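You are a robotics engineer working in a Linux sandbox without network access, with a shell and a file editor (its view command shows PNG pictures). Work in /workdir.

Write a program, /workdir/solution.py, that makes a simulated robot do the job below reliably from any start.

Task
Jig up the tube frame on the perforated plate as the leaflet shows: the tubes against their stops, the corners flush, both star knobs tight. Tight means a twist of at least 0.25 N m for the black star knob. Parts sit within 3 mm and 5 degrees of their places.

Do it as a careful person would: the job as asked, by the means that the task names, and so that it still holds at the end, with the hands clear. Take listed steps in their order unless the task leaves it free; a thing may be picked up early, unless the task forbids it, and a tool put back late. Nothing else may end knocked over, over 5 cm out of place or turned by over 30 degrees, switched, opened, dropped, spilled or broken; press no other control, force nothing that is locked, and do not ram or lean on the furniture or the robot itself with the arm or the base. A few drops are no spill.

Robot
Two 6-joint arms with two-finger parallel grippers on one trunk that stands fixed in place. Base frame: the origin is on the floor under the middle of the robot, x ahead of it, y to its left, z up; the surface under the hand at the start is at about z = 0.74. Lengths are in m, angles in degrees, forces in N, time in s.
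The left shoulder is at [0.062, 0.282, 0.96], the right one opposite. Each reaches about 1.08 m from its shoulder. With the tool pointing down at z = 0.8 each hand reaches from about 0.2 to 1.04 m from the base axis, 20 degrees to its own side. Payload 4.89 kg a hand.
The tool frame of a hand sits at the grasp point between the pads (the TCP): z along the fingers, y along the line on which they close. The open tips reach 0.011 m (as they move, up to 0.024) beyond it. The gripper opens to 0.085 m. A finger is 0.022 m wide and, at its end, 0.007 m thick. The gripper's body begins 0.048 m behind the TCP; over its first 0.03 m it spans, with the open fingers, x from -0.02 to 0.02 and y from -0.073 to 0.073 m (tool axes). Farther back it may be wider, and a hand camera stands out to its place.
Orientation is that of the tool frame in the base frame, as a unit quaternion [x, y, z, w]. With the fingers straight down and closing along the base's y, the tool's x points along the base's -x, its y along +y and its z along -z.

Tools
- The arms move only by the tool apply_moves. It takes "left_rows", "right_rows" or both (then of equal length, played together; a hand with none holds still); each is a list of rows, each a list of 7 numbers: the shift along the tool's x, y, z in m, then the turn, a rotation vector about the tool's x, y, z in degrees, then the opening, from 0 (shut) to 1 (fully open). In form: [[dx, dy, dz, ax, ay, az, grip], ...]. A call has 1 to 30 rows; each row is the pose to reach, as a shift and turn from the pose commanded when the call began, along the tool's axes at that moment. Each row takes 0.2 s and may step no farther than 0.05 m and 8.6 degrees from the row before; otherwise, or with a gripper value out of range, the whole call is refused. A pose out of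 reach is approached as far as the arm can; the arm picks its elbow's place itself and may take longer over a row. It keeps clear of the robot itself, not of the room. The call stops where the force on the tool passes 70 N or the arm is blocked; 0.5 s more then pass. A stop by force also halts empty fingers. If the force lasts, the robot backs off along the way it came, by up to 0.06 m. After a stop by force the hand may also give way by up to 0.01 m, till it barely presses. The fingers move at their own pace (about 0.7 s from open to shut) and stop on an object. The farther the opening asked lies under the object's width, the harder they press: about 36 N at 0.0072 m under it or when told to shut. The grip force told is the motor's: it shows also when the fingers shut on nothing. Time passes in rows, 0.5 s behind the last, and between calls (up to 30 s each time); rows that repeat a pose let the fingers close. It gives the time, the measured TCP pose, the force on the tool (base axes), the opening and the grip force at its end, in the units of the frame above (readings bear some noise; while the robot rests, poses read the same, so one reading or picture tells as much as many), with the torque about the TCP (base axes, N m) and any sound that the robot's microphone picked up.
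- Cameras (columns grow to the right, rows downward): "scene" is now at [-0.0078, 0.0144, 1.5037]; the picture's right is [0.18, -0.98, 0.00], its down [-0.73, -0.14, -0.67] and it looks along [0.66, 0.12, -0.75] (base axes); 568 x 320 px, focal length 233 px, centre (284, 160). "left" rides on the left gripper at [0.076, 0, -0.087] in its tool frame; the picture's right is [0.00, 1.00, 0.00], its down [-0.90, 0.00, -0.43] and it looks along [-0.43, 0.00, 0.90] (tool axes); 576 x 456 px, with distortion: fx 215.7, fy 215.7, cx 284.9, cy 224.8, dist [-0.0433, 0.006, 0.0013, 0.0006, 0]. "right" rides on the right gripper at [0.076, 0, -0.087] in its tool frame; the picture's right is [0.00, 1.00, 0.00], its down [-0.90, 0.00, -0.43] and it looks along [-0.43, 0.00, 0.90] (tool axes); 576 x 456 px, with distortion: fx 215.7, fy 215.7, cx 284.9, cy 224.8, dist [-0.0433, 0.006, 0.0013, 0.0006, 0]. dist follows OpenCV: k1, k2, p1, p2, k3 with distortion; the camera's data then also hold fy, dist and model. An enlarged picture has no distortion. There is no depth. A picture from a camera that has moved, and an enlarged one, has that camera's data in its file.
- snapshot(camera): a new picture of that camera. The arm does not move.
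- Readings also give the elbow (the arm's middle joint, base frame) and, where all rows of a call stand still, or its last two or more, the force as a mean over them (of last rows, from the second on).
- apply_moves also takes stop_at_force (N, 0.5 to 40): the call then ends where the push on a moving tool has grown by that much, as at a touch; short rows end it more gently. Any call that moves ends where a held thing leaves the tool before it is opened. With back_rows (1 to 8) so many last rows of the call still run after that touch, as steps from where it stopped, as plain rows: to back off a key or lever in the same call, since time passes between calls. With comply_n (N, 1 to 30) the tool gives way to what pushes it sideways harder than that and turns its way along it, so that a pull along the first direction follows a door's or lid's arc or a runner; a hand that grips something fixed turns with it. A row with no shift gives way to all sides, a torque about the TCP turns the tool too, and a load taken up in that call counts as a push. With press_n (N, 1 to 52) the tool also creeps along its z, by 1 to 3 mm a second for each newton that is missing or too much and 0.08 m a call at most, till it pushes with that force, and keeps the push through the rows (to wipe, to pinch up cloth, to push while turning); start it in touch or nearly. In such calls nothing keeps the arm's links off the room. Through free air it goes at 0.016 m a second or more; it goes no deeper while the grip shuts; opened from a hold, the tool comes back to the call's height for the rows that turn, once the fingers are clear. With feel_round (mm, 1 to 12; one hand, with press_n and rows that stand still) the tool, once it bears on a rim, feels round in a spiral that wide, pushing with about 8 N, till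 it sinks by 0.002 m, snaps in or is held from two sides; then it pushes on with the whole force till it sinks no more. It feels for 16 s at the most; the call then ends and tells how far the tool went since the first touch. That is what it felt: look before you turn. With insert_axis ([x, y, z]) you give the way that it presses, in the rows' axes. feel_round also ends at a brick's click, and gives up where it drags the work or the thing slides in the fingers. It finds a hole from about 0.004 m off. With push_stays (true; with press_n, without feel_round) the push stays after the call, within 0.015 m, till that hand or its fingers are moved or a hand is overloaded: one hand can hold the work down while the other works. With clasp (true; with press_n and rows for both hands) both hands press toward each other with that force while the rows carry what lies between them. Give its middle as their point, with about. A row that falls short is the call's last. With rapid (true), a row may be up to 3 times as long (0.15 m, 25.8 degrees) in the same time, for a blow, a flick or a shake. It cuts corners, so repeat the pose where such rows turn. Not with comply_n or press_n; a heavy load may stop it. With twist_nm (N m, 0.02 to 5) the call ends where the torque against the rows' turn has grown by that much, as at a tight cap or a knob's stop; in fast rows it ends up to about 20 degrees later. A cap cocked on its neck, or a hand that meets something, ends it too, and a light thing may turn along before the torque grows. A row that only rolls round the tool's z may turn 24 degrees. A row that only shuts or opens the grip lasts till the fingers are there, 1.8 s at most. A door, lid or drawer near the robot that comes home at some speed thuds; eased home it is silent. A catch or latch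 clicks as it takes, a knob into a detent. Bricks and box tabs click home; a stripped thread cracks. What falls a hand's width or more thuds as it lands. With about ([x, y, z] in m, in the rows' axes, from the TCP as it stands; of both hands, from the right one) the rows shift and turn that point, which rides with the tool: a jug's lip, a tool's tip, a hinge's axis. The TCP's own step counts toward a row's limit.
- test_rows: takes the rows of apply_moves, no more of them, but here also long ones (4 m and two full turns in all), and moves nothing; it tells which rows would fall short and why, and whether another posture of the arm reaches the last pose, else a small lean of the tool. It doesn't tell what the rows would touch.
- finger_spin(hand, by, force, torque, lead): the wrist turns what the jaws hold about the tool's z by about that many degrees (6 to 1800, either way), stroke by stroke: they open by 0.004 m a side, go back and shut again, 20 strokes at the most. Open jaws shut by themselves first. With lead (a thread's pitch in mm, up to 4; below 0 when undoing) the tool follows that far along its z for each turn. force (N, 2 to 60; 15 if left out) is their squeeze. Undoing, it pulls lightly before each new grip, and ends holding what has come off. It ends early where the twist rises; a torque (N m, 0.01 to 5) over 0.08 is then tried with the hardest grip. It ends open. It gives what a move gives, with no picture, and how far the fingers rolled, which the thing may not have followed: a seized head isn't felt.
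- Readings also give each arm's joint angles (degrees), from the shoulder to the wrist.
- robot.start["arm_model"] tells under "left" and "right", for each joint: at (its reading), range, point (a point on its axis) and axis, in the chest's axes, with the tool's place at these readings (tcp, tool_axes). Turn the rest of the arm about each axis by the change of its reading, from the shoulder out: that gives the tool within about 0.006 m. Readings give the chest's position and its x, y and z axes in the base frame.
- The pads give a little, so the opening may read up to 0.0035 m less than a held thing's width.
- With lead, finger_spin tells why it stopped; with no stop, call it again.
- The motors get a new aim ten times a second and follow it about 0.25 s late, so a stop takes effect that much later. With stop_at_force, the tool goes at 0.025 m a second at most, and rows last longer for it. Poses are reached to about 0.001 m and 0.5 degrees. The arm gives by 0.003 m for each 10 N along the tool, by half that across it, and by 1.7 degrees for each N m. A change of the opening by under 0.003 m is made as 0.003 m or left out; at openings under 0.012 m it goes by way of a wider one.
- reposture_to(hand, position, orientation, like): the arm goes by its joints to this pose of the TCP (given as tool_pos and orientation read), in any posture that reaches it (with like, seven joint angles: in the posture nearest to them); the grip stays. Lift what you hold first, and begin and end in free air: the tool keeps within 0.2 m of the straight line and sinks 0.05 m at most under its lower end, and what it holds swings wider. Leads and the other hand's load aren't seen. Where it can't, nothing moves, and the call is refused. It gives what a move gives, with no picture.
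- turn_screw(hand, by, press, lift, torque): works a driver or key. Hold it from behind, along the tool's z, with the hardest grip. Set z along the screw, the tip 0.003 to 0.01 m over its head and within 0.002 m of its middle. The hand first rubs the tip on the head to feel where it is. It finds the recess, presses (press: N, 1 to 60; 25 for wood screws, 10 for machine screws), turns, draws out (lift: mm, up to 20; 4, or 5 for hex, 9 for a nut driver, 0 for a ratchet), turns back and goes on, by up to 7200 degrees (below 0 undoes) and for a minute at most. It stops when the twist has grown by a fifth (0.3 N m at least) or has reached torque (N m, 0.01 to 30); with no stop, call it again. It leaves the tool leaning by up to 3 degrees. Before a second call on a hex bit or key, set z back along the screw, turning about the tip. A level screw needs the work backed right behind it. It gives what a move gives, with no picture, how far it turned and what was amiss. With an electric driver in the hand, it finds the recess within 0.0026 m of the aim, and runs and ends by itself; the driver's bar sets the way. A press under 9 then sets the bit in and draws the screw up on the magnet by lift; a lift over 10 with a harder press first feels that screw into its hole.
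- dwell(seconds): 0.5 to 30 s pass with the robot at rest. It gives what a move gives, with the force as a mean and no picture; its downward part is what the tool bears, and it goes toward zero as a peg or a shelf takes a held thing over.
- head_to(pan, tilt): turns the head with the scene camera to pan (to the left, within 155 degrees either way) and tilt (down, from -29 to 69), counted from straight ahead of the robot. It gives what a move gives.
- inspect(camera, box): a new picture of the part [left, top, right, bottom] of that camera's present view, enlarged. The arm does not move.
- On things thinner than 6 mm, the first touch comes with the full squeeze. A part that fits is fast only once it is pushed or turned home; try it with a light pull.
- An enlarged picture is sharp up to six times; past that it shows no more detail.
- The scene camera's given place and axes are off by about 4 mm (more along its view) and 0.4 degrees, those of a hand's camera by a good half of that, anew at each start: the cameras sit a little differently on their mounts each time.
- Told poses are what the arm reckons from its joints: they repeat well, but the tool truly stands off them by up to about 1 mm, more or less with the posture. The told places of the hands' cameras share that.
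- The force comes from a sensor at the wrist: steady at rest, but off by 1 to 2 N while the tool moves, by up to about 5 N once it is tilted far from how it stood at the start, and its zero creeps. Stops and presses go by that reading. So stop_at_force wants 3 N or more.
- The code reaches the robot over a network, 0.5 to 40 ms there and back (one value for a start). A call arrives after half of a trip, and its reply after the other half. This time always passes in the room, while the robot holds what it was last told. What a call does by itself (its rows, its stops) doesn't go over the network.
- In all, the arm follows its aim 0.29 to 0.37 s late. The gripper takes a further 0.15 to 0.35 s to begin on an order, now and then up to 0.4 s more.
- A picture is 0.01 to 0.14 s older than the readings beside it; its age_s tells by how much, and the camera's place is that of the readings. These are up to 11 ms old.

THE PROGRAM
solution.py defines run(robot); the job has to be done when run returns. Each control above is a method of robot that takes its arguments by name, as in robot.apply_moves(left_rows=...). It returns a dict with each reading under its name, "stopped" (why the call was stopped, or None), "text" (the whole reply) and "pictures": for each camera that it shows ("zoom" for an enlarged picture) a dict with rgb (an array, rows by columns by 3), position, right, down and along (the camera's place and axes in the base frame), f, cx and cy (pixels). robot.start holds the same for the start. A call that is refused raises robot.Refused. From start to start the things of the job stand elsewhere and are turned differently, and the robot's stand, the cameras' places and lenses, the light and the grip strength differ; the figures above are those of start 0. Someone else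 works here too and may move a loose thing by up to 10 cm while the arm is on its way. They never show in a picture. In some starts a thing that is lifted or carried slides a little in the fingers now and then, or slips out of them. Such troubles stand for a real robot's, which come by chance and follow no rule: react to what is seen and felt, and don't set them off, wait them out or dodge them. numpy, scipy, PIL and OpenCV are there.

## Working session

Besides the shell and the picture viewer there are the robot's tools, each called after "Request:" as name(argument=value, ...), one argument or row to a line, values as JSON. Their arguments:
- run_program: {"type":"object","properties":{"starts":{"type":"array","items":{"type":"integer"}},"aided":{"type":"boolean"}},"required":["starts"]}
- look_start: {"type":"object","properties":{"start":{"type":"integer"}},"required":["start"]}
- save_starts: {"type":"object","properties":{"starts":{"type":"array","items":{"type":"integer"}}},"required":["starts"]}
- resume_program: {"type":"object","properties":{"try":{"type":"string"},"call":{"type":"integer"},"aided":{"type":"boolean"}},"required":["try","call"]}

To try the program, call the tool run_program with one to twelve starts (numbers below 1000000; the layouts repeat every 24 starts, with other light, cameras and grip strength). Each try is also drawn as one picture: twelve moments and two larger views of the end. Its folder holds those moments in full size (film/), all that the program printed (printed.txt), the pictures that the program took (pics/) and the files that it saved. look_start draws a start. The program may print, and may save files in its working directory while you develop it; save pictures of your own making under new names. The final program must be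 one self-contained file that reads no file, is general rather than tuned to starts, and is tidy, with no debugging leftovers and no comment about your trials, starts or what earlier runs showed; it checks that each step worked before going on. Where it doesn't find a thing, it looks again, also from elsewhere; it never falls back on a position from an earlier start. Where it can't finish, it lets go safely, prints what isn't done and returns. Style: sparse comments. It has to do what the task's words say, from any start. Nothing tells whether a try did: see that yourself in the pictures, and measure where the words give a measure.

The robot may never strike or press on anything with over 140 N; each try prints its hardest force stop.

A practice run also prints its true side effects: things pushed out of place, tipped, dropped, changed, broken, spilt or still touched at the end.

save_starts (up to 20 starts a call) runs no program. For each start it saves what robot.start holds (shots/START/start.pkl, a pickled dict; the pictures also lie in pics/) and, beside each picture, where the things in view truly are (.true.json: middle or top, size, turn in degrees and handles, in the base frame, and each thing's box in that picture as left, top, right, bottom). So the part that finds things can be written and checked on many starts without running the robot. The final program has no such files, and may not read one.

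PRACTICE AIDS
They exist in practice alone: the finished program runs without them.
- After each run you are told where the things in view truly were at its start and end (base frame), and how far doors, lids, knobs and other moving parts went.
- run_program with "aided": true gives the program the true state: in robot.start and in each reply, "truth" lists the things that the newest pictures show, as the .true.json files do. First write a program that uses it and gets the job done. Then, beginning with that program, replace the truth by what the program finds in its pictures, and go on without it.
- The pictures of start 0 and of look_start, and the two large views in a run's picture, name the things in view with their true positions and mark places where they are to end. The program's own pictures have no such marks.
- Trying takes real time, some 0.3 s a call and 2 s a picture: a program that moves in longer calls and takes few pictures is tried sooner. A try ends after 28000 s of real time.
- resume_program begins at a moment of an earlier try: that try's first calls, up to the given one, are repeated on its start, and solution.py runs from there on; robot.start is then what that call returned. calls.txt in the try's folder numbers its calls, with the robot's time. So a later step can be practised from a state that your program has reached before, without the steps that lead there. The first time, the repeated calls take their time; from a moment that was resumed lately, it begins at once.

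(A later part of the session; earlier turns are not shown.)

```bash
cd /workdir && cat src/p1_geometry.py
```

```text
"""Jig up the tube frame on the perforated plate, in the leaflet's order.

Stops go in B1 F1 A3 G3 B5 F5 and pins in D2 D4; then come the long tubes, short tubes,
cross plate, clamp bars, thrust rings and star knobs. Lengths are in m, angles in degrees.
"""
import copy
from collections import Counter, namedtuple
from contextlib import suppress
from dataclasses import dataclass, replace
from functools import cache
from itertools import chain, islice, product, zip_longest

import cv2
import numpy as np
from scipy.optimize import least_squares
from scipy.spatial.distance import cdist
from scipy.spatial.transform import Rotation

MM = 0.001
TABLE = 0.740
PLATE_TOP = TABLE + 42 * MM
PLATE_UNDERSIDE = TABLE + 28 * MM
RACK_TOP = TABLE + 24 * MM
STUD_TOP = PLATE_TOP + 62 * MM
SHANK = 18 * MM
HOLE_PITCH = 50 * MM
THREAD_PITCH = 1.5 * MM
STUDS = ("B3", "F3")
HOLES = [c + r for c in "ABCDEFG" for r in "12345" if c + r not in STUDS]
UP = np.array([0.0, 0.0, 1.0])
DOWN = np.diag([-1.0, 1.0, -1.0])


# ---------------------------------------------------------------- geometry

def turn(vector):
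    return Rotation.from_rotvec(np.asarray(vector, float), degrees=True).as_matrix()


def turn_of(matrix):
    return Rotation.from_matrix(matrix).as_rotvec(degrees=True)


def rot_y(angle):
    c, s = np.cos(np.radians(angle)), np.sin(np.radians(angle))
    return np.array([[c, 0, s], [0, 1, 0], [-s, 0, c]])


def rot_z(angle):
    c, s = np.cos(np.radians(angle)), np.sin(np.radians(angle))
    return np.array([[c, -s, 0], [s, c, 0], [0, 0, 1]])


def unit(v):
    return v / (np.linalg.norm(v, axis=-1, keepdims=True) + 1e-12)


def wrap(angle, period=360):
    return (angle + period / 2) % period - period / 2


def heading(v):
    return float(np.degrees(np.arctan2(v[1], v[0])))


def from_vertical(v):
    return float(np.degrees(np.arccos(np.clip(v[2], -1, 1))))


def apart(a, b):
    return float(np.hypot(a[0] - b[0], a[1] - b[1]))


class Pose:
    def __init__(self, p, R=None):
        self.p = np.array(p, float)
        self.R = np.eye(3) if R is None else R

    def __matmul__(self, other):
        return Pose(self.p + self.R @ other.p, self.R @ other.R)

    def inverse(self):
        return Pose(-self.R.T @ self.p, self.R.T)

    def to_world(self, points):
        return np.asarray(points) @ self.R.T + self.p

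    def to_local(self, points):
        return (np.asarray(points) - self.p) @ self.R

    def shifted(self, shift):
        return Pose(self.p + shift, self.R)

    @property
    def yaw(self):
        return heading(self.R[:, 0])


def hole(name):
    """A hole's place in the plate's frame, whose origin is the middle of its top."""
    return np.array([int(name[1]) - 3, 3 - "ABCDEFG".index(name[0]), 0]) * HOLE_PITCH


# ---------------------------------------------------------------- shapes

def circle(radius, z, centre=(0, 0), lobes=0.0, count=None):
    """Points of a level circle (or six-lobed star) and their tangents."""
    count = count or int(np.clip(radius * 4000, 16, 72))
    a = np.linspace(0, 2 * np.pi, count, endpoint=False)[:, None] + [0, 1e-3]
    r = radius * (1 + lobes * np.cos(6 * a))
    points = np.stack([centre[0] + r * np.cos(a), centre[1] + r * np.sin(a), z + 0 * a], -1)
    return points[:, 0], unit(points[:, 1] - points[:, 0])


def segment(a, b, count):
    a, b = np.array(a, float), np.array(b, float)
    share = (np.arange(count)[:, None] + 0.5) / count
    return a + share * (b - a), np.tile(unit(b - a), (count, 1))


def joined(curves):
    return tuple(np.concatenate(c) for c in zip(*curves))


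class Turned:
    """A part turned about its z axis; the profile holds (radius, z, lobes) in mm, from the foot up."""

    def __init__(self, profile, solids, bore=()):
        self.profile = np.array([(r * MM, z * MM, lobes) for r, z, lobes in profile])
        self.bore = [(r * MM, z * MM) for r, z in bore]
        self.solids = [(r * MM, None, z0 * MM, z1 * MM) for r, z0, z1 in solids]
        self.height = self.profile[-1, 1]
        self.radius = max(s[0] for s in self.solids)

    def contains(self, points):
        r, z, lobes = self.profile.T
        z = z + np.arange(len(z)) * 1e-9
        outer = np.interp(points[..., 2], z, r, left=0, right=0)
        angle = np.arctan2(points[..., 1], points[..., 0])
        outer = outer * (1 + np.interp(points[..., 2], z, lobes) * np.cos(6 * angle))
        radial = np.hypot(points[..., 0], points[..., 1])
        inner = np.interp(points[..., 2], *np.array(self.bore).T[::-1]) + 0.05 * MM if self.bore else -1
        return (radial < outer - 0.05 * MM) & (radial > inner)

    def edges(self, eye, held):
        """The rims and outline that can be seen from the eye."""
        curves = [circle(r, z, lobes=lobes) for r, z, lobes in self.profile]
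        curves += [circle(r, z) for r, z in self.bore]
        toward, distance = np.arctan2(eye[1], eye[0]), np.hypot(eye[0], eye[1])
        for (r0, z0, lobes), (r1, z1, _) in zip(self.profile, self.profile[1:]):
            if r0 == r1 and not lobes and distance > 2 * r0:
                for a in toward + np.arccos(r0 / distance) * np.array([-1, 1]):
                    x, y = r0 * np.cos(a), r0 * np.sin(a)
                    curves.append(segment((x, y, z0), (x, y, z1), int((z1 - z0) / (1.5 * MM))))
        points, tangents = joined(curves)
        steps = np.geomspace(0.3 * MM, 60 * MM, 40)[:, None]
        seen = ~self.contains(points[:, None] + unit(eye - points)[:, None] * steps).any(1)
        return points[seen], tangents[seen]


class Block:
    """A bar or tube along its x axis, with holes through its top; sizes in mm."""

    def __init__(self, length, width, height, holes=(), rounding=0.0):
        self.length, self.width, self.height = length * MM, width * MM, height * MM
        self.holes = [(x * MM, r * MM) for x, r in holes]
        self.rounding = rounding * MM
        self.solids = [(self.length / 2, self.width / 2, 0, self.height)]
        self.radius = np.hypot(self.length, self.width) / 2

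    def contains(self, points):
        x, y, z = np.moveaxis(points, -1, 0)
        inside = (abs(x) < self.length / 2) & (abs(y) < self.width / 2) & (z >= 0) & (z <= self.height)
        for at, radius in self.holes:
            inside &= np.hypot(x - at, y) > radius
        return inside

    def edges(self, eye, held):
        """The top's edges and, where no neighbour can hide it, the end that faces the eye."""
        a, b, h, r = self.length / 2, self.width / 2 - self.rounding, self.height, self.rounding
        curves = [segment((s * a, -b, h), (s * a, b, h), 20) for s in (-1, 1)]
        for s in (-1, 1):
            if held and s * eye[0] > a + 0.1 * eye[2]:
                curves += [segment((s * a, -b, z), (s * a, b, z), 20) for z in ((0, h - r) if r else (0,))]
                curves += [segment((s * a, y, r), (s * a, y, h - r), int(h / 0.002)) for y in {-b - r, -b, b, b + r}]
            ray = unit(np.array([b - s * eye[1], eye[2] - h + r]))
            y, z = r * (ray[::-1] if ray[0] > -0.1 else np.full(2, 0.7))
            curves.append(segment((-a, s * (b + y), h - r + z), (a, s * (b + y), h - r + z), 40))
        return joined(curves + [circle(radius, h, (x, 0), count=32) for x, radius in self.holes])


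class Plate:
    rims = joined([circle(8 * MM, 0, hole(name), count=20) for name in HOLES])

    def edges(self, eye, held):
        return self.rims


SHAPES = {
    "stop": Turned([(6.9, 0, 0), (7.7, 0.8, 0), (7.7, 18, 0), (12.5, 18, 0), (12.5, 39, 0), (11.5, 40, 0)],
                   [(7.7, 0, 18), (12.5, 18, 40)]),
    "pin": Turned([(6.9, 0, 0), (7.7, 0.8, 0), (7.7, 18, 0), (11, 18, 0), (11, 25.3, 0), (10.3, 26, 0),
                   (6, 26, 0), (6, 41, 0), (3.5, 48, 0)], [(7.7, 0, 18), (11, 18, 26), (6, 26, 48)]),
    "ring": Turned([(13, 0, 0), (13.8, 0.8, 0), (13.8, 8.2, 0), (13, 9, 0)], [(13.8, 0, 9)],
                   bore=[(6.3, 0), (5.3, 1), (5.3, 8), (6.3, 9)]),
    "knob": Turned([(10, 0, 0), (10, 12, 0), (20.7, 12, 0.06), (20.7, 23, 0.06), (18.3, 26, 0.06)],
                   [(10, 0, 12), (22, 12, 26)]),
    "long tube": Block(274, 25, 25, rounding=2),
    "short tube": Block(123, 25, 25, rounding=2),
    "cross plate": Block(123, 40, 10, holes=[(-50, 6.4), (50, 6.4)]),
    "bar": Block(160, 40, 12, holes=[(0, 5.5)]),
    "plate": Plate(),
    "rack": Block(195, 95, 24),
    "leaflet": Block(24, 420, 1),
}
COUNTS = {"stop": 6, "pin": 2, "long tube": 2, "short tube": 2, "cross plate": 1, "bar": 2, "ring": 2, "knob": 2}
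COLOURS = dict.fromkeys(SHAPES, "metal") | {"pin": "brass", "knob": "black", "bar": "orange", "rack": "blue"}
TILTS = dict.fromkeys(SHAPES, (0,)) | {"stop": (0, 90, 180), "pin": (0, 90), "knob": (0, 50, 90, 180)}


@dataclass(eq=False)
class Part:
    kind: str
    pose: Pose
    merit: float = 0.0

    @classmethod
    def resting(cls, kind, place, floor, yaw=0.0, tilt=0):
        shape, R = SHAPES[kind], rot_z(yaw) @ rot_y(tilt)
        lowest = min(z * R[2, 2] + radius * R[2, 0] for radius, _, *ends in shape.solids for z in ends)
        return cls(kind, Pose([*(place[:2] - R[:2, 2] * shape.height / 2), floor - lowest], R))

    @property
    def shape(self):
        return SHAPES[self.kind]

    @property
    def colour(self):
        return COLOURS[self.kind]

    @property
    def middle(self):
        return self.pose.to_world(UP * self.shape.height / 2)

    @property
    def tilt(self):
        """The nearest of the tilts at which the part can rest."""
        angle = from_vertical(self.pose.R[:, 2])
        return min(TILTS[self.kind], key=lambda tilt: abs(tilt - angle))

    @property
    def round(self):
        """Whether it looks the same from all sides."""
        return isinstance(self.shape, Turned) and abs(self.pose.R[2, 2]) > 0.995

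    @property
    def axis(self):
        return self.pose.R[:, 0 if isinstance(self.shape, Block) else 2]

    @property
    def bearing(self):
        return heading(self.axis)

    @property
    def level(self):
        """The pose rolled about the part's axis till its y axis is level."""
        pitch = from_vertical(self.axis) - 90 * isinstance(self.shape, Block)
        return self.turned(rot_z(self.bearing) @ rot_y(pitch)).pose

    def turned(self, R):
        return replace(self, pose=Pose(self.middle - R[:, 2] * self.shape.height / 2, R))

    def shifted(self, shift):
        return replace(self, pose=self.pose.shifted(shift))

    def settled(self, floor):
        rest = Part.resting(self.kind, self.middle, floor, self.bearing, self.tilt)
        return rest if isinstance(self.shape, Block) else rest.turned(rest.pose.R @ self.level.R.T @ self.pose.R)

    def surfaces(self, spacing):
        return [self.pose.to_world(surface(*solid, spacing)) for solid in self.shape.solids]

    def skin(self, spacing=4 * MM):
        return np.concatenate(self.surfaces(spacing))

    def heights(self):
        z = self.skin(1)[:, 2]
        return z.min(), z.max()

    def solids(self):
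        solids = []
        for points in self.surfaces(1):
            foot = Pose([*points.mean(0)[:2], points[:, 2].min()], rot_z(self.bearing))
            a, b, _ = abs(foot.to_local(points)).max(0)
            solids.append(Solid(foot, a, None if self.round else b, points[:, 2].max()))
        return solids


# An upright box with half sizes a and b, or a cylinder of radius a, from its foot to its top.
Solid = namedtuple("Solid", "foot a b top")


def box_grid(low, high, spacing):
    """Points on the surface of a box."""
    counts = [int(np.ceil(abs(b - a) / spacing)) + 1 for a, b in zip(low, high)]
    index = np.indices(counts).reshape(3, -1).T
    last = np.maximum(np.array(counts) - 1, 1)
    return low + (high - low) * (index / last)[((index == 0) | (index == last)).any(1)]


def surface(a, b, z0, z1, spacing):
    if b is None:
        return np.concatenate([circle(a, z, count=24)[0] for z in np.linspace(z0, z1, 4)])
    return box_grid(np.array([-a, -b, z0]), np.array([a, b, z1]), spacing)


def outside(solid, points):
    """Level distance of the points from a solid's footprint, negative within it."""
    place, a, b, _ = solid
    x, y, _ = np.moveaxis(place.to_local(points), -1, 0)
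    if b is None:
        return np.hypot(x, y) - a
    x, y = abs(x) - a, abs(y) - b
    return np.hypot(np.maximum(x, 0), np.maximum(y, 0)) + np.minimum(np.maximum(x, y), 0)


def clearance(points, solids, under=False):
    """The least gap to the solids, a gap above one counting fourfold. With under, the room below them is free."""
    least = 0.05
    low, high = points.min(0), points.max(0)
    for solid in solids:
        place, a, b, top = solid
        reach = a + (b or 0) + max(least, 0)
        if (place.p[:2] > low[:2] - reach).all() and (place.p[:2] < high[:2] + reach).all():
            near = points[(points[:, 2] < top + max(least, 0) / 4) & (points[:, 2] > under * place.p[2])]
            if len(near):
                least = min(least, float(np.maximum(outside(solid, near), 4 * (near[:, 2] - top)).min()))
    return least


# ---------------------------------------------------------------- the hand's outline

FULL_OPENING = 0.085


def tip_reach(opening):
    """How far the finger tips stand beyond the TCP."""
    link = 57.5 * MM
    return 24 * MM - link + np.sqrt(link ** 2 - (opening / 2 - 5.7 * MM) ** 2)


def hand_boxes(opening):
    """Fingers, links and palm as (low corner, high corner) in the tool frame."""
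    tip, pad = tip_reach(opening), opening / 2
    boxes = []
    for half_x, inner, outer, start, end in ((11, 0, 7.5, 0, 38), (8, 7, 14, 6, 40), (14, 0, 22, 39, 48),
                                             (19, 0, 32, 45, 60), (20, -4, 42, 60, 80)):
        low = np.array([-half_x * MM, pad + inner * MM, tip - end * MM])
        high = np.array([half_x * MM, min(pad + outer * MM, 0.076), tip - start * MM])
        boxes += [(low, high), (low * [1, -1, 1], high * [1, -1, 1])]
    boxes.append((np.array([-0.021, -0.074, -0.085]), np.array([0.021, 0.074, -0.047])))
    return boxes


@cache
def hand_points(opening):
    """Points on the hand, its camera and the wrist, in the tool frame."""
    boxes = hand_boxes(opening)
    points = [box_grid(*box, (3.8 if k < 4 else 7) * MM) for k, box in enumerate(boxes)]
    points.append(box_grid(np.array([0.02, -0.024, -0.125]), np.array([0.108, 0.024, -0.076]), 9 * MM))
    points += [circle(0.04 if z > -0.17 else 0.065, z, count=24)[0] for z in np.arange(-0.085, -0.3, -0.02)]
    return np.concatenate(points)
```

```bash
cd /workdir && cat src/p3_finding.py
```

```text
# ---------------------------------------------------------------- finding things

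CELL = 2 * MM
ROOM = 35 * MM
BY_SIZE = ("long tube", "cross plate", "bar", "short tube", "knob", "ring", "pin", "stop")


@cache
def outline_mask(kind, tilt):
    """A resting part's outline from above, on a grid, and the height at which it lies."""
    part = Part.resting(kind, (0, 0), 0, tilt=tilt)
    half = CELL * np.ceil(max(part.shape.radius, part.shape.height / 2) / CELL + 6)
    heights = np.arange(0.5 * MM, 0.05, MM)
    grids = [level_grid((-half, -half), (half + MM, half + MM), z, CELL) for z in heights]
    layers = np.array([part.shape.contains(part.pose.to_local(grid)) for grid in grids])
    areas = layers.sum((1, 2))
    height = heights[areas >= (0.99 if tilt == 90 else 0.8) * areas.max()].max()
    return layers.any(0).astype(np.float32), height


def filled(view, part):
    """How well nearly all of the part's face has its colour."""
    mask, height = outline_mask(part.kind, part.tilt)
    cells = np.argwhere(cv2.erode(mask, np.ones((3, 3))) > 0) - (len(mask) - 1) / 2
    level = Part.resting(part.kind, (0, 0), 0, tilt=part.tilt).pose
    face = (part.pose @ level.inverse()).to_world(np.c_[cells * CELL, np.full(len(cells), height)])
    seen = view.shows(face)
    if seen.mean() < 0.3:
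        return 0.0
    values = sample(view.colour(part.colour), view.project(face[seen]))
    return float(np.percentile(values, 12 if part.colour == "metal" else 30))


def angle_step(shape):
    return float(np.clip(0.2 / shape.radius, 1.5, 10))


def confirmed(view, part, span):
    """The part fitted to the edges within span of its place, or None if it isn't there."""
    shape, pivot = part.shape, part.middle
    motions, yaws, spins = SLIDE, [0], [0]
    if not part.round:
        motions, yaws = SLIDE_AND_TURN, np.array([-1, 0, 1]) * min(span / shape.radius * 20, 6)
    if part.kind == "knob":
        motions, spins = np.vstack([motions, turn_about(part.axis)]), range(0, 60, 10)
    poses = [part.turned(rot_z(yaw) @ part.pose.R @ rot_z(spin)).pose for yaw, spin in product(yaws, spins)]
    found, expected = (refine([view], shape, pose, motions, pivot=pivot, reaches=(3, 2, 1.5))
                       for pose in (search([view], shape, poses, np.eye(3)[:2], (span, span))[0], part.pose))
    pose, agree = expected if expected[1] > found[1] + 0.1 else found
    part = replace(part, pose=pose, merit=agree)
    if isinstance(shape, Block):
        return part if agree > 0.35 and filled(view, part) > 0.25 else None
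    close = view.pixel_size(pivot) < 0.7 * MM
    return part if close and agree > 0.45 or agree > 0.2 and filled(view, part) > 0.25 else None


def contrast(views, part):
    """How much more of the part's colour lies within its outline than in a band round it; metal also shines."""
    within, round_it = [[(0, 0)]], [[(0, 0)]]
    for view in views:
        body, size = np.zeros(view.free.shape, np.uint8), 2 * int(5 * MM / view.pixel_size(part.middle)) + 1
        for points in part.surfaces(1):
            cv2.fillConvexPoly(body, cv2.convexHull(view.project(points).astype(np.int32)), 1)
        band = cv2.dilate(body, np.ones((size, size), np.uint8)) - body
        for pixels, mask in ((within, body * view.free > 0), (round_it, band * view.free > 0)):
            pixels.append(np.c_[view.colour(part.colour)[mask], view.tones[mask, 2]])
    colour, light = np.concatenate(within).mean(0) - np.concatenate(round_it).mean(0)
    return float(max(colour, min(2 * colour, light, 0.7)) if part.colour == "metal" else colour)


def fitted(views, part, motions):
    doubt = [5 if motion[:3].any() else 10 for motion in motions]
    pose, agree = refine(views, part.shape, part.pose, motions, doubt, part.middle, reaches=(7, 5, 4, 3, 2, 1.5))
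    return Part(part.kind, pose, agree + contrast(views, Part(part.kind, pose)))


def located(views, guess):
    """The best fit of a part that lies near the guess in any attitude, from views of several sides."""
    shape, step = guess.shape, angle_step(guess.shape)
    if isinstance(shape, Block):
        turns = [guess.pose.R @ rot_z(yaw * step) @ rot_y(pitch) @ turn([roll, 0, 0])
                 for yaw in range(-2, 3) for pitch in np.arange(-24, 25, 2 * step) for roll in (0, -20, 20)]
        spans = (shape.length / 6, 12 * MM, 15 * MM)
    else:
        turns = [rot_z(yaw) @ rot_y(tilt) @ rot_z(spin) for tilt in range(0, 91 if guess.kind == "ring" else 181, 18)
                 for yaw in np.linspace(0, 360, int(20 * np.sin(np.radians(tilt))) + 1, endpoint=False)
                 for spin in ((0, 20, 40) if guess.kind == "knob" else (0,))]
        spans = (12 * MM, 12 * MM, 15 * MM)
    poses = search(views, shape, [guess.turned(R).pose for R in turns], rot_z(guess.pose.yaw).T, spans, steps=6)
    rough = [part for part in (Part(guess.kind, pose) for pose in poses[:130]) if not sunk(part)]
    starts = [guess] + rough[:4] + sorted(rough[4:], key=lambda part: -contrast(views, part))[:5]
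    return max((fitted(views, part, FREE) for part in starts), key=lambda part: part.merit - sunk(part))


def overlap(a, b):
    return min(outside(solid, a.skin(0.01)).min() for solid in b.solids()) < -5 * MM


def sunk(part):
    return part.heights()[0] < TABLE - 6 * MM


def perched(part):
    """Whether the part stands out higher than it would on the table or in the rack."""
    return part.heights()[1] > Part.resting(part.kind, (0, 0), TABLE, tilt=part.tilt).heights()[1] + 8 * MM


def best_first(parts):
    return sorted(parts, key=lambda part: -part.merit)


def best_view(views, part):
    skin = part.skin(0.01)
    return max(views, key=lambda view: view.shows(skin).mean() ** 4 / np.linalg.norm(view.camera.p - part.middle) ** 2)


class Survey:
    """Views of a level patch, searched as one picture from above."""

    def __init__(self, views, low, high):
        self.views, self.low, self.high = views, low, high

    def picture(self, colour, z):
        grid = level_grid(self.low, self.high, z, CELL)
        total, weights = np.zeros((2, *grid.shape[:2]), np.float32)
        for view in self.views:
            uv = view.project(grid)
            weight = (sample(view.free, uv) > 0.99) / np.linalg.norm(grid - view.camera.p, axis=2) ** 8
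            total += weight * sample(view.colour(colour), uv)
            weights += weight
        return total / np.maximum(weights, 1e-9)

    def candidates(self, kind, floor, tilt=0, most=1):
        """Places where the part's outline is filled with its colour and its surroundings are not."""
        mask, height = outline_mask(kind, tilt)
        picture = self.picture(COLOURS[kind], floor + height) ** (1 if floor < PLATE_TOP else 2)
        shape, yaws = SHAPES[kind], [0.0]
        if tilt % 180 or isinstance(shape, Block):
            yaws = np.arange(0, 360 if tilt else 180, angle_step(shape)) - 90
        best, best_yaw = np.zeros((2, *picture.shape), np.float32)
        for yaw in yaws:
            turned = cv2.warpAffine(mask, cv2.getRotationMatrix2D(((len(mask) - 1) / 2,) * 2, yaw, 1), mask.shape)
            border = cv2.dilate(turned, cv2.getStructuringElement(cv2.MORPH_ELLIPSE, (7, 7))) - turned
            kernel = turned / turned.sum() - border / border.sum()
            score = cv2.filter2D(picture, -1, kernel, borderType=cv2.BORDER_REPLICATE)
            best_yaw[score > best] = yaw
            best = np.maximum(best, score)
        grid, found = level_grid(self.low, self.high, floor, CELL), []
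        while len(found) < most and best.max() > 0.12:
            at = np.unravel_index(best.argmax(), best.shape)
            part = replace(Part.resting(kind, grid[at], floor, float(best_yaw[at]), tilt), merit=float(best[at]))
            found.append(part)
            for solid in part.solids():
                best[outside(solid, grid) < 6 * MM] = 0
        return found

    def parts(self, rack):
        """The parts that rest on the table or stand in the rack."""
        found = []
        for kind in BY_SIZE:
            fits = []
            for tilt in TILTS[kind]:
                for guess in self.candidates(kind, TABLE, tilt, COUNTS[kind] + 8):
                    if rack and outside(rack.solids()[0], guess.middle) < -5 * MM:
                        guess = guess.shifted(UP * (RACK_TOP - TABLE - SHANK * (kind in ("stop", "pin") and tilt == 0)))
                    if not any(overlap(guess, other) for other in found):
                        if part := confirmed(best_view(self.views, guess), guess, 6 * MM):
                            likelihood = 1 if tilt in (0, 90) else 0.7
                            fits.append(replace(part, merit=(part.merit + 0.3) * guess.merit ** 2 * likelihood))
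            for part in best_first(fits):
                if sum(p.kind == kind for p in found) < COUNTS[kind] and not any(overlap(part, p) for p in found):
                    found.append(part)
        return found


def unobstructed(view, solids, z, margin=0.0):
    """The view without as much of the solids as stands higher than z."""
    bodies = [foot.to_world(surface(a + margin, b and b + margin, max(z - foot.p[2], 0), top - foot.p[2], 0.03))
              for foot, a, b, top in solids if top > z + 0.1 * MM]
    return view.without(bodies)


def solids_of(parts):
    return [solid for part in parts for solid in part.solids()]


class Bench:
    """What stands on the table."""

    def __init__(self, plate):
        self.plate = plate
        self.leaflet = self.rack = None
        self.loose, self.placed, self.misses = [], [], []
        self.bare = self.corners = None

    def on_plate(self, y, a, b, bottom, top):
        return Solid(self.plate @ Pose([0, y * MM, bottom - PLATE_TOP]), a * MM, b and b * MM, top)

    @property
    def known(self):
        return self.loose + self.placed

    @property
    def slab(self):
        return self.on_plate(0, 125, 175, PLATE_UNDERSIDE, PLATE_TOP)

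    def fixtures(self):
        """The plate with its feet, studs and nuts."""
        solids = [self.slab]
        for side in (-1, 1):
            solids += [self.on_plate(side * 125, 147, 16, TABLE, TABLE + 8 * MM),
                       self.on_plate(side * 100, 5, None, PLATE_TOP, STUD_TOP),
                       self.on_plate(side * 100, 9.5, None, PLATE_TOP, PLATE_TOP + 10 * MM)]
        return solids

    def tent(self):
        """The leaflet, which stands like a roof behind its front edge."""
        if self.leaflet is None:
            return []
        foot, shares = self.leaflet.pose @ Pose([0.083, 0, 0]), np.arange(0, 1, 1 / 15)
        return [Solid(foot, 0.098 - 0.095 * share, 0.213, TABLE + 0.019 + 0.285 * share) for share in shares]

    def solids(self, but=None):
        parts = [part for part in [self.rack] + self.known if part and part is not but]
        return self.fixtures() + self.tent() + solids_of(parts)

    def inland(self, points):
        """How far the points are from the table's nearest edge."""
        xy = np.asarray(points)[..., :2]
        return np.minimum(xy - self.corners[0], self.corners[1] - xy).min(-1)

    def supports(self, part):
        """The heights of the table and of all that lies under the part."""
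        skin = part.skin(0.01)
        return [TABLE] + [solid.top for solid in self.solids(but=part) if outside(solid, skin).min() < 3 * MM]

    def clear_view(self, view, part):
        return unobstructed(view, self.solids(but=part), part.heights()[1] - 5 * MM)

    def survey(self, views, floor=TABLE):
        views = [unobstructed(unobstructed(view, self.tent(), TABLE), self.fixtures(), floor) for view in views]
        return Survey(views, *(self.plate.p[:2] + [[-0.25, -0.68], [0.45, 0.68]]))

    def missing(self, kind):
        return COUNTS[kind] - sum(part.kind == kind for part in self.known)

    def take_stock(self, views):
        """Find the leaflet, the rack, the loose parts and the bare spots of the table."""
        behind = Survey(self.survey(views).views, *(self.plate.p[:2] + [[0.12, -0.45], [0.4, 0.45]]))
        for leaflet in behind.candidates("leaflet", TABLE):
            self.leaflet = leaflet
        table = self.survey(views)
        for rack in table.candidates("rack", TABLE):
            self.rack = confirmed(best_view(table.views, rack), rack, 25 * MM) or rack
        self.loose = table.parts(self.rack)
        room = cv2.distanceTransform(np.pad(table.picture("wood", TABLE) > 0.5, 1).astype(np.uint8), cv2.DIST_L2, 3)
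        grid, roomy = level_grid(table.low, table.high, TABLE, CELL), room[1:-1, 1:-1] * CELL > ROOM
        self.bare = grid[::10, ::10][roomy[::10, ::10]]
        self.corners = grid[roomy, :2].min(0) - ROOM, grid[roomy, :2].max(0) + ROOM

    def still_there(self, views, part):
        seen = confirmed(best_view([self.clear_view(view, part) for view in views], part), part, 4 * MM)
        return seen is not None and apart(seen.middle, part.middle) < 4 * MM

    def suspects(self, views, kind):
        """Patches of a kind's colour that no known part accounts for, as guesses at several heights."""
        alike = solids_of(part for part in self.known if part.colour == COLOURS[kind])
        views, guesses = [unobstructed(view, alike, TABLE, 2 * MM) for view in views], []
        for floor in np.arange(TABLE, STUD_TOP, 22 * MM):
            survey, kept = self.survey(views, floor), []
            for guess in best_first(g for tilt in TILTS[kind] for g in survey.candidates(kind, floor, tilt, 8)):
                if (self.inland(guess.middle) > 0 and floor < max(self.supports(guess)) + 12 * MM
                        and all(apart(guess.middle, other.middle) > 12 * MM for other in kept)):
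                    kept.append(guess)
            guesses += kept
        return best_first(guesses)

    def under_edge(self, views, kind, side):
        """The likeliest places for a small part under the plate's edge on one side."""
        guesses = []
        for tilt, x, y in product(TILTS[kind], range(-125, 126, 10), (154, 166)):
            for yaw in range(0, 360, 90) if tilt % 180 else (0,):
                guess = Part.resting(kind, self.plate.to_world([x * MM, side * y * MM, 0]), TABLE, yaw, tilt)
                if guess.heights()[1] < PLATE_UNDERSIDE:
                    guesses.append(guess)
        views = [self.clear_view(view, guesses[0]) for view in views if guesses]
        return best_first(replace(guess, merit=contrast(views, guess)) for guess in guesses)[:3]

    def stray(self, views, guesses):
        """The part that the views show near the guesses, or None. It rests flat unless it clearly fits better askew."""
        for count in (len(guesses), 2):
            guesses = best_first(located([self.clear_view(view, g) for view in views], g) for g in guesses[:count])
        for part in guesses:
            if part.merit > 0.7 and not any(p.shape.contains(p.pose.to_local(part.middle)) for p in self.known):
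                floors = self.supports(part)
                if part.kind in ("stop", "pin") and part.tilt == 0:
                    floors += [floor - SHANK for floor in floors if floor in (PLATE_TOP, RACK_TOP)]
                floor = min(floors, key=lambda z: abs(z - part.heights()[0]))
                flat = fitted([self.clear_view(view, part) for view in views], part.settled(floor), SLIDE_AND_TURN)
                gap = abs(flat.skin(1) - part.skin(1))[:, 2].max()
                return flat if gap < 3 * MM or gap < 8 * MM and flat.merit > part.merit - 0.12 else part
        return None

    def way_out(self, part):
        """The level shift that the part needs before it can be lifted past the plate's edge."""
        skin, (foot, *halves, _) = part.skin(0.01), self.slab
        gaps = outside(self.slab, skin)
        beside = gaps[skin[:, 2] > PLATE_UNDERSIDE].min(initial=MM)
        if part.middle[2] > PLATE_UNDERSIDE or gaps.min() > beside - 0.5 * MM:
            return np.zeros(3)
        outs = [(sign * foot.R[:, k], halves[k]) for k, sign in product((0, 1), (1, -1))]
        return min((out * (half + 3 * MM - ((skin - foot.p) @ out).min()) for out, half in outs), key=np.linalg.norm)

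    def covered(self, part):
        return any(other.heights()[0] > part.heights()[1] - MM and overlap(other, part) for other in self.placed)
```

```bash
cd /workdir && cat src/p2_camera.py; cat rv.py x_debug.py crops.py lg.py ed.py
```

```text
# ---------------------------------------------------------------- pictures

def sample(image, uv):
    flat = (uv.reshape(-1, 2) - 0.5).astype(np.float32)
    count = len(flat)
    flat = np.pad(flat, ((0, -count % 512), (0, 0))).reshape(-1, 512, 2)
    values = cv2.remap(image, flat, None, cv2.INTER_LINEAR)
    return values.reshape(-1, *image.shape[2:])[:count].reshape(*uv.shape[:-1], *image.shape[2:])


def ramp(x, start, end):
    return np.clip((x - start) / (end - start), 0, 1)


class View:
    """A picture and its camera. The mount corrects the camera's told place; wood is the table's usual tone."""

    def __init__(self, picture, mount=None, tool=None, opening=None, wood=(-0.25, -0.11, 4.9)):
        self.rgb = np.asarray(picture["rgb"], np.float32)
        u, _, v = np.linalg.svd(np.array([picture[k] for k in ("right", "down", "along")], float).T)
        self.told = Pose(picture["position"], u @ v)
        self.camera = self.told @ mount if mount else self.told
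        self.f, self.centre = picture["f"], np.array([picture["cx"], picture["cy"]])
        self.distortion = picture.get("dist")
        self.tool, self.opening = tool, opening
        self.tensors, self.colours = {}, {}
        red, green, blue = np.moveaxis(np.log(cv2.GaussianBlur(self.rgb, (0, 0), 1) + 6), -1, 0)
        tones = np.dstack([blue - green, green - red, (red + green + blue) / 3])
        wooden = (abs(tones[..., 0] + 0.28) < 0.17) & (abs(tones[..., 1] + 0.11) < 0.13)
        self.wood = np.median(tones[wooden], 0) if wooden.mean() > 0.2 else np.float32(wood)
        self.tones = tones - self.wood
        self.free = np.zeros(self.rgb.shape[:2], np.float32)
        self.free[2:-2, 2:-2] = 1
        self.frame = self.free.copy()
        if tool:
            self.free = self.without([tool.to_world(box_grid(*box, 0.02)) for box in hand_boxes(opening)]).free

    def without(self, bodies):
        """The same view with the outlines of these convex bodies (sets of points) left out."""
        view = copy.copy(self)
        view.free = self.free.copy()
        for points in bodies:
            points = points[self.camera.to_local(points)[:, 2] > 0.01]
            if len(points):
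                pixels = np.clip(self.project(points), -2e4, 2e4).astype(np.int32)
                cv2.fillConvexPoly(view.free, cv2.convexHull(pixels), 0)
        return view

    def colour(self, name):
        """How well each pixel fits a material, judged against the table's wood."""
        if not self.colours:
            a, b, light = np.moveaxis(self.tones, -1, 0)
            cool = 2 * a + 1.4 * b
            grey = ramp(cool, 0.2, 0.55) * ramp(cool, 1.9, 1.5) * ramp(b - 0.73 * a, 0.14, 0.08)
            self.colours |= {
                "metal": grey * ramp(light, -1, 0.1),
                "black": ramp(light, -0.4, -0.7) * ramp(cool, 0.1, 0.4) * ramp(cool, 1.7, 1.3),
                "orange": ramp(b, -0.22, -0.35),
                "brass": ramp(a, -0.15, -0.4) * ramp(b, -0.35, -0.22),
                "blue": ramp(cool, 1.4, 1.8),
                "wood": ramp(abs(cool), 0.45, 0.3),
            }
        return self.colours[name]

    def project(self, points, camera=None):
        q = (camera or self.camera).to_local(points)
        xy = q[..., :2] / np.maximum(q[..., 2:], 1e-3)
        if self.distortion is not None:
            k1, k2, p1, p2 = self.distortion[:4]
            x, y = xy[..., 0], xy[..., 1]
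            r = np.minimum(x * x + y * y, 4)
            gain = 1 + k1 * r + k2 * r * r
            xy = np.stack([x * gain + 2 * p1 * x * y + p2 * (r + 2 * x * x),
                           y * gain + 2 * p2 * x * y + p1 * (r + 2 * y * y)], -1)
        return xy * self.f + self.centre

    def pixel_size(self, point):
        return float(np.linalg.norm(point - self.camera.p)) / self.f

    def shows(self, points):
        return sample(self.free, self.project(points)) > 0.99

    def gradients(self, blur):
        """Colour structure tensor, in units of the picture's noise."""
        if blur not in self.tensors:
            rgb = cv2.GaussianBlur(self.rgb, (0, 0), blur)
            hues = np.diff(np.log(rgb + 25), axis=2)
            image = np.dstack([np.sqrt(rgb.mean(2) + 6), 3 * hues])
            gx, gy = cv2.Sobel(image, -1, 1, 0) * blur / 8, cv2.Sobel(image, -1, 0, 1) * blur / 8
            tensor = np.dstack([(gx * gx).sum(2), (gx * gy).sum(2), (gy * gy).sum(2)])
            noise = np.percentile((tensor[..., 0] + tensor[..., 2])[::3, ::3], 35)
            self.tensors[blur] = tensor / np.float32(6 * noise + 0.002)
        return self.tensors[blur]

    def edge_strength(self, uv, normals, blur):
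        """Squared colour gradient across a curve, less what runs along it."""
        xx, xy, yy = np.moveaxis(sample(self.gradients(blur), uv), -1, 0)
        nx, ny = normals[..., 0], normals[..., 1]
        across = xx * nx * nx + 2 * xy * nx * ny + yy * ny * ny
        return np.maximum(across - 4 * (xx + yy - across), 0)

    def outline(self, shape, pose, held=False):
        """The shape's edge points in view (in its own frame), their pixels, normals and tangents."""
        points, tangents = shape.edges(pose.to_local(self.camera.p), held)
        world = pose.to_world(points)
        uv = self.project(world)
        along = unit(self.project(pose.to_world(points + tangents * 1e-4)) - uv)
        seen = sample(self.free, uv) > 0.99
        if held:
            between = abs(self.tool.to_local(world)[:, 1]) < self.opening / 2 + 1.5 * MM
            seen |= between & (sample(self.frame, uv) > 0.99) & (self.tool.to_local(world)[:, 0] > -0.1)
        return points[seen], uv[seen], (along[:, ::-1] * [1, -1])[seen], tangents[seen]

    def edge_offsets(self, uv, normals, reach, blur):
        """The offset in pixels from each point to the edge near it, and whether there is one."""
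        steps = np.arange(-reach - 1, reach + 1.01, 0.5)
        g = np.sqrt(self.edge_strength(uv[:, None] + normals[:, None] * steps[:, None], normals[:, None], blur))
        peaks = (g[:, 1:-1] >= g[:, :-2]) & (g[:, 1:-1] > g[:, 2:])
        merit = peaks * np.sqrt(g[:, 1:-1]) * np.exp(-0.7 * (steps[1:-1] / reach) ** 2)
        k = merit.argmax(1) + 1
        a, b, c = (g[np.arange(len(g)), np.clip(k + j, 0, len(steps) - 1)] for j in (-2, 0, 2))
        offset = steps[k] + np.clip(0.5 * (a - c) / np.minimum(a - 2 * b + c, -1e-6), -0.5, 0.5)
        return offset, (merit.max(1) > 0) & (b > 1)


def moved(pose, motions, amounts, pivot):
    """The pose after a sum of motions, each a shift and a turn about the pivot."""
    motion = np.asarray(amounts) @ motions
    R = turn(motion[3:])
    return Pose(pivot + R @ (pose.p - pivot) + motion[:3], R @ pose.R)


def shift_along(axis):
    return np.r_[np.asarray(axis) * MM, 0, 0, 0]


def turn_about(axis):
    return np.r_[0, 0, 0, axis]


SLIDE = np.array([shift_along([1, 0, 0]), shift_along([0, 1, 0])])
SLIDE_AND_TURN = np.vstack([SLIDE, turn_about(UP)])
FREE = np.array([motion(axis) for motion in (shift_along, turn_about) for axis in np.eye(3)])


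def search(views, shape, poses, axes, spans, held=False, steps=16):
    """The poses, each shifted along the axes to where its edges match best; the best match first."""
    size = np.mean([view.pixel_size(poses[0].p) for view in views])
    blur = min((1, 2, 3, 5, 8), key=lambda b: abs(b - spans[-1] / size / steps))
    grids = [np.linspace(-s, s, 2 * int(np.ceil(s / size / blur)) + 1) for s in spans]
    shifts = np.stack(np.meshgrid(*grids), -1).reshape(-1, len(spans))
    matches = []
    for pose in poses:
        scores = np.zeros(len(shifts))
        for view in views:
            points, uv, normals, _ = view.outline(shape, pose, held)
            if len(points) >= 20:
                thin = slice(None, None, len(points) * len(views) // 160 + 1)
                world, uv, normals = pose.to_world(points[thin]), uv[thin], normals[thin]
                rates = np.array([(view.project(world + axis * MM) - uv) / MM for axis in axes])
                g = np.sqrt(view.edge_strength(uv + np.tensordot(shifts, rates, 1), normals, blur))
                scores += (g / (g + 2)).mean(1)
        matches.append((scores.max(), pose.shifted(shifts[scores.argmax()] @ np.array(axes)) if scores.any() else pose))
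    return [pose for _, pose in sorted(matches, key=lambda match: -match[0])]


def edge_misfit(view, shape, pose, nudged, reach, held):
    """For each edge point: offset, whether found, whether lengthwise, tolerance, and rates for the nudged poses."""
    points, uv, normals, tangents = view.outline(shape, pose, held)
    if len(points) < 20:
        return np.zeros((0, 4 + len(nudged)))
    offset, found = view.edge_offsets(uv, normals, reach, 1)
    tolerance = np.full(len(uv), np.clip(0.6 * MM / view.pixel_size(pose.p), 1.2, 2))
    rates = [((view.project(other.to_world(points)) - uv) * normals).sum(1) for other in nudged]
    return np.column_stack([offset, found, abs(tangents[:, 0]) > 0.7, tolerance, *rates])


def refine(views, shape, pose, motions, doubt=None, pivot=None, held=False, reaches=(4, 2.5, 1.5)):
    """Fit the shape's edges to the pictures. Gives the pose and the share of edge points that agree."""
    pivot = pose.p if pivot is None else pivot
    weights = 1 / np.array(doubt if doubt is not None else [5.0] * len(motions))
    x, agree = np.zeros(len(motions)), 0.0
    for reach in reaches:
        now, *nudged = (moved(pose, motions, x + 0.1 * e, pivot) for e in np.eye(len(x) + 1)[:, 1:])
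        table = np.concatenate([edge_misfit(view, shape, now, nudged, reach, held) for view in views])
        (offset, found, lengthwise, tolerance), rates = table[:, :4].T, table[:, 4:] / 0.1
        if found.sum() < 12:
            return pose, 0.0
        step = np.zeros(len(x))
        for _ in range(6):
            w = found / (1 + ((offset - rates @ step) / (0.2 + 0.25 * reach)) ** 2) ** 2
            step = np.linalg.solve((rates.T * w) @ rates + np.diag(weights ** 2),
                                   (rates.T * w) @ offset - weights ** 2 * x)
        x += step
        good = found * (abs(offset - rates @ step) < tolerance)
        agree = min(float(good[side].mean()) for side in (lengthwise == 1, lengthwise == 0) if side.sum() >= 10)
    return moved(pose, motions, x, pivot), agree


def level_grid(low, high, z, size):
    """Points of a level plane; rows run along x and columns along y."""
    x, y = np.meshgrid(np.arange(low[0], high[0], size), np.arange(low[1], high[1], size), indexing="ij")
    return np.dstack([x, y, np.full_like(x, z)])


def find_plate(views):
    """Rough pose of the plate, from its grid of dark holes."""
    size, spots = 2.5 * MM, 0
    grid = level_grid((0.2, -0.7), (1.3, 0.7), PLATE_TOP, size)
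    for view in views:
        blue, seen = sample(np.log(view.rgb[..., 2] + 10), view.project(grid)), view.shows(grid)
        closed = cv2.morphologyEx(blue, cv2.MORPH_CLOSE, np.ones((11, 11)))
        dark = np.minimum(closed - blue, 0.5) * seen
        spots = spots + cv2.GaussianBlur(dark, (0, 0), 1.5) - cv2.GaussianBlur(dark, (0, 0), 5)
    best = (0.0, None)
    for yaw in np.arange(-40, 40.1, 1.0):
        kernel = np.zeros((161, 161), np.float32)
        for name in HOLES:
            kernel[tuple(np.round(80 + (rot_z(yaw) @ hole(name))[:2] / size).astype(int))] = 1 / len(HOLES)
        score = cv2.filter2D(spots, -1, kernel, borderType=cv2.BORDER_CONSTANT)
        if score.max() > best[0]:
            best = (float(score.max()), Pose(grid.reshape(-1, 3)[score.argmax()], rot_z(yaw)))
    return best[1] if best[0] > 0.06 else None


def calibrate(views, plate):
    """The camera's mount error and the plate's pose, from views of the plate with the wrist turned."""
    shape = SHAPES["plate"]
    found = []
    for view in views:
        poses = [plate @ Pose([0, 0, 0], rot_z(a)) for a in (-1, 0, 1)]
        pose = search([view], shape, poses, np.eye(3)[:2], (12 * MM, 12 * MM))[0]
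        pose, agree = refine([view], shape, pose, FREE, reaches=(5, 4, 2.5, 1.5))
        points, uv, normals, _ = view.outline(shape, pose)
        offset, good = view.edge_offsets(uv, normals, 1.5, 1)
        if agree > 0.4:
            found.append((view, points[good], (uv + normals * offset[:, None])[good], normals[good]))
    if len(found) < 3:
        return None

    def unpack(x):
        return Pose(x[3:6] * MM, turn(x[6:])), moved(plate, SLIDE_AND_TURN, x[:3], plate.p)

    def misfit(x):
        mount, pose = unpack(x)
        parts = [((v.project(pose.to_world(p), v.told @ mount) - uv) * n).sum(1) for v, p, uv, n in found]
        return np.concatenate(parts + [x[3:6] / 3, x[6:] / 0.4])

    fit = least_squares(misfit, np.zeros(9), loss="soft_l1", f_scale=0.5)
    return unpack(fit.x) if np.median(abs(fit.fun)) < 0.8 else None
"""views of a run"""
import pickle,sys
from lib import *
from dev import *
from ds import overlay
POSES=("told","camera","tool")
class views:
    def __init__(self,run):
        self.D=pickle.load(open(f'runs/{run}/views.pkl','rb'))
        self.F=sorted(glob.glob(f'runs/{run}/pics/*_zoom.png'),key=lambda f:int(f.split('/')[-1].split('_')[0]))
        self.wood={k:View(load(f'runs/{run}/pics/000_{k}')).wood for k in ('left','right')}
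    def __len__(self): return len(self.D)
    def __getitem__(self,i):
        if isinstance(i,slice): return [self[k] for k in range(*i.indices(len(self)))]
        d=self.D[i]
        if d.get('light'):
            R=d['told'][1]
            pic=dict(rgb=np.array(Image.open(self.F[i]).convert('RGB')),position=d['told'][0],right=R[:,0],down=R[:,1],along=R[:,2],f=d['f'],cx=d['centre'][0],cy=d['centre'][1])
            v=View(pic,d['mount'] and Pose(*d['mount']),Pose(*d['tool']),d['opening'],self.wood[d['side']]); v.n=i
        else:
            v=View.__new__(View)
            for k,x in d['state'].items(): setattr(v,k,Pose(*x) if k in POSES and x is not None else x)
            v.rgb=v.rgb.astype(np.float32); v.free=v.free.astype(np.float32)
            v.frame=np.zeros_like(v.free); v.frame[2:-2,2:-2]=1
            v.tensors={};v.colours={}
        v.notes=d.get('notes',[]);v.side=d['side'];v.t=d['t'];v.truth=d.get('truth')
        return v
def part(p): return p and Part(p[0],Pose(p[1],p[2]),p[3])
def bench_of(e):
    s=e['bench']; b=Bench(Pose(*s['plate'])); b.rack=part(s['rack']); b.leaflet=part(s['leaflet']); b.bare=s['bare']; b.corners=s.get('corners',(b.plate.p[:2]+[-.2,-.65],b.plate.p[:2]+[.45,.65]))
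    b.loose=[part(p) for p in s['loose']]; b.placed=[part(p) for p in s['placed']]; b.misses=list(s['misses']); return b
def events(run): return pickle.load(open(f'runs/{run}/events.pkl','rb'))
def draw(v,scale=1.0,only=None):
    im=np.ascontiguousarray(np.clip(v.rgb*(0.8+.2*v.free[...,None]),0,255).astype(np.uint8))
    im=cv2.resize(im,None,fx=scale,fy=scale,interpolation=cv2.INTER_CUBIC)
    for n in v.notes:
        if only and n['what'] not in only: continue
        for key,col in (('before',(255,255,0)),('pose',(0,255,0))):
            if n.get(key) is None or (n['what']=='target'): continue
            p=Pose(*n[key]); held=n['what']=='held'
            if held: p=v.tool@p
            _,uv,_,_=v.outline(SHAPES[n['part']],p,held)
            for q in uv: cv2.circle(im,(int(round(q[0]*scale-.5)),int(round(q[1]*scale-.5))),1 if key=='pose' else 0,col,-1)
    cv2.putText(im,f"#{v.n}",(4,16),0,0.6,(255,0,255),2)
    return im
if __name__=="__main__":
    V=views(sys.argv[1]); ids=[int(a) for a in sys.argv[2:]]
    ims=[draw(V[i]) for i in ids]; print([i.shape for i in ims])
    tile(ims,2,'v/a.png')


# ======== development logging only
import pickle as _pickle, time as _time
_run = run
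TRUTH = {}
def run(robot):
    log = open("log.txt", "w"); views = []; events = []
    def P(*a):
        print(*a, file=log, flush=True)
    np.set_printoptions(precision=4, suppress=True, linewidth=200)
    play, look, read = Arm.play, Arm.look, Arm.read
    def _read(self, reply):
        self.reply = reply; self.force = np.array(reply[self.side + "_force"]); return read(self, reply)
    Arm.read = _read
    class Tap:
        def __getattr__(self, n): return getattr(robot, n)
        def inspect(self, **k):
            r = robot.inspect(**k); TRUTH[len(views)] = r.get("truth") or []; return r
    def _play(self, rows, **o):
        r = play(self, rows, **o)
        P(f"  t{r['t']:.1f} {self.side[0]} n{len(rows)} {o or ''} aim {self.aim[:3]} {self.aim[3:].round(1)} w{self.opening*1e3:.1f} F{self.force.round(1)} T{self.torque.round(2)}", r["stopped"] or "", r.get("sound") or "")
        if "feel_round" in o or "twist_nm" in o: P("     ", [l for l in r["text"].splitlines() if not l.startswith(("left_", "right_", "chest", "head", "t:"))])
        return r
    def _look(self, *a, **k):
        v = look(self, *a, **k); v.n = len(views)
        views.append(dict(light=True, n=v.n, mount=self.mount and (self.mount.p, self.mount.R), tool=(v.tool.p, v.tool.R), opening=v.opening, told=(v.told.p, v.told.R), f=v.f, centre=v.centre, side=self.side, t=self.reply["t"], truth=TRUTH.get(v.n)))
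        P(f"  look #{v.n}")
        return v
    Arm.play, Arm.look = _play, _look
    def show(x):
        if isinstance(x, Part): return f"<{x.kind} {x.middle} b{x.bearing:.1f} t{np.degrees(np.arccos(np.clip(x.pose.R[2,2],-1,1))):.0f} m{x.merit:.2f}>"
        if isinstance(x, Pose): return f"<{x.p} {turn_of(x.R).round(1)}>"
        if isinstance(x, Transfer): return f"[{x.arm.side} {show(x.part)} pick{x.pick} place{x.place} open{x.grasp.opening:.3f} c{x.cost:.1f}]"
        if isinstance(x, Slide): return f"[{x.arm.side} {show(x.part)} pick{x.pick} shift{x.shifts} c{x.cost:.1f}]"
        if isinstance(x, View): return f"#{x.n}"
        if isinstance(x, list) and x: return f"{len(x)}x{show(x[0])}"
        return str(x) if isinstance(x, (str, float, int, bool, np.ndarray, np.bool_, type(None))) else type(x).__name__
    def note(kind, v, **k): views[v.n].setdefault("notes", []).append(dict(what=kind, **k))
    pk = lambda p: p and (p.kind, p.pose.p, p.pose.R, p.merit)
    def state(b): return dict(plate=(b.plate.p, b.plate.R), rack=pk(b.rack), leaflet=pk(b.leaflet), bare=b.bare, corners=b.corners, loose=[pk(p) for p in b.loose], placed=[pk(p) for p in b.placed], misses=list(b.misses))
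    def dump(): _pickle.dump(views, open("views.pkl", "wb")); _pickle.dump(events, open("events.pkl", "wb"))
    def wrap_(name):
        f = getattr(Job, name)
        def g(self, *a, **k):
            P(name, *map(show, a))
            if name in ("search", "step_toward", "tighten"): dump()
            if name in ("study", "search", "step_toward", "peek"):
                events.append(dict(what=name, bench=state(self.bench), n=len(views), args=[pk(p) for p in a[0]] if name == "study" else pk(a[0]) if name == "step_toward" else None, arm=self.arm.side)); e = events[-1]
            try: r = f(self, *a, **k)
            except Exception as x:
                P(" !", name, repr(x)); raise
            if r is not None: P(" ->", name, show(r))
            if name == "study":
                e["result"] = pk(r); c = (r or a[0][0]).middle; rel = lambda c: ((np.array(c) - [*self.bench.plate.p[:2], TABLE]) * 1e3).round().astype(int)
                T = [t for i in range(e["n"], len(views)) for t in TRUTH.get(i, []) if np.linalg.norm(t["centre"] - c) < .03]
                t = min(T, key=lambda t: np.linalg.norm(t["centre"] - c), default=None)
                line = f"STUDY {a[0][0].kind} g{a[0][0].merit:.2f} at {rel(c)} -> " + (f"{r.kind} t{np.degrees(np.arccos(np.clip(r.pose.R[2,2],-1,1))):.0f} m{r.merit:.2f}" if r else "None") + (f" | true t{t['tilt']} err {((c - t['centre']) * 1e3).round().astype(int)}" if t else "")
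                P(line); print(line)
            if name == "search":
                P("   missing", {k: self.bench.missing(k) for k in COUNTS if self.bench.missing(k)}, "plate", show(self.bench.plate)); [P("   ", show(p)) for p in self.bench.loose]
            if name == "as_seen": note("target", a[0], part=r.kind, pose=(r.pose.p, r.pose.R), goal=(a[1].pose.p, a[1].pose.R), plate=(self.bench.plate.p, self.bench.plate.R))
            return r
        setattr(Job, name, g)
    for n in "look_again search study step_toward take look_at as_seen insert set_down fit_in drag draw peek check empty_hand tighten".split(): wrap_(n)
    G = globals(); fh, cf = G["fit_held"], G["confirmed"]
    def _fh(view, load):
        both = fh(view, load); r = both[0]; d = r.p - load.pose.p
        P("   held", load.kind, "d", (d * 1e3).round(2), "turn", turn_of(r.R @ load.pose.R.T).round(1), "alt", ((both[1].p - load.pose.p) * 1e3).round(1))
        note("held", view, part=load.kind, before=(load.pose.p, load.pose.R), pose=(r.p, r.R)); return both
    def _cf(view, part, span):
        r = cf(view, part, span)
        if view.camera.p[2] < 1.08:
            P("   confirmed", show(r), "d", None if r is None else ((r.middle - part.middle) * 1e3).round(2))
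            note("confirm", view, part=part.kind, before=(part.pose.p, part.pose.R), pose=r and (r.pose.p, r.pose.R))
        return r
    G["fit_held"], G["confirmed"] = _fh, _cf
    try: _run(Tap())
    finally:
        import resource; dump(); P("rss", resource.getrusage(0).ru_maxrss // 1024, "cpu", round(_time.process_time()))
from dev import *
from lib import *
import sys
def files(run): return sorted(glob.glob(f'runs/{run}/pics/*_zoom.png'),key=lambda f:int(f.split('/')[-1].split('_')[0]))
def crop(v,p,half=0.11,size=320):
    c=v.project(np.array(p)); h=half/v.pixel_size(np.array(p)); k=size/(2*h)
    M=np.array([[k,0,size/2-k*(c[0]-.5)],[0,k,size/2-k*(c[1]-.5)]])
    return np.ascontiguousarray(np.clip(cv2.warpAffine(v.rgb,M,(size,size),flags=cv2.INTER_CUBIC),0,255).astype(np.uint8))
if __name__=="__main__":
    run=sys.argv[1]; p=np.array([float(x) for x in sys.argv[2].split(',')]); lo,hi=int(sys.argv[3]),int(sys.argv[4]); half=float(sys.argv[5]) if len(sys.argv)>5 else .07
    F=files(run); C=[]
    for i in range(lo,min(hi,len(F))):
        d=json.load(open(F[i].replace('.png','.json'))); q=p-d['position']; z=q@d['along']
        u=d['cx']+d['f']*(q@d['right'])/z; w=d['cy']+d['f']*(q@d['down'])/z
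        if z>0 and 30<u<500 and 30<w<400: C.append((z/d['f'],i))
    ids=sorted(i for _,i in sorted(C)[:8]); ims=[]
    for i in ids:
        im=crop(View(load(F[i])),p,half); cv2.putText(im,str(i),(3,16),0,.6,(255,0,255),2); ims.append(im)
    tile(ims,4,'v/a.png'); print(ids,len(F))
import sys,re
# lg.py run start_pattern nth nlines
run,pat,nth,n=sys.argv[1],sys.argv[2],int(sys.argv[3]),int(sys.argv[4]); back=int(sys.argv[5]) if len(sys.argv)>5 else 0
L=open(f'runs/{run}/log.txt').read().splitlines()
idx=[i for i,l in enumerate(L) if re.search(pat,l)]
i=idx[nth]
for l in L[max(i-back,0):i+n]:
    if l.startswith(('as_seen','look_at','  look')): 
        if l.startswith('  look'): print(l,end=';')
        continue
    l=re.sub(r'stopped in row (\d+) \(\w+ hand\): (.{0,28}).*',r'STOP\1 \2',l).replace("{'stop_at_force': ","{f").replace('aim ','')
    print(re.sub(r'\s+',' ',l)[:230])
def sub(f,*pairs):
    import glob
    p=glob.glob(f'/workdir/src/p{f}_*.py')[0]; s=open(p).read()
    for a,b in zip(pairs[::2],pairs[1::2]):
        assert s.count(a)==1,(s.count(a),a)
        s=s.replace(a,b)
    open(p,'w').write(s)
```

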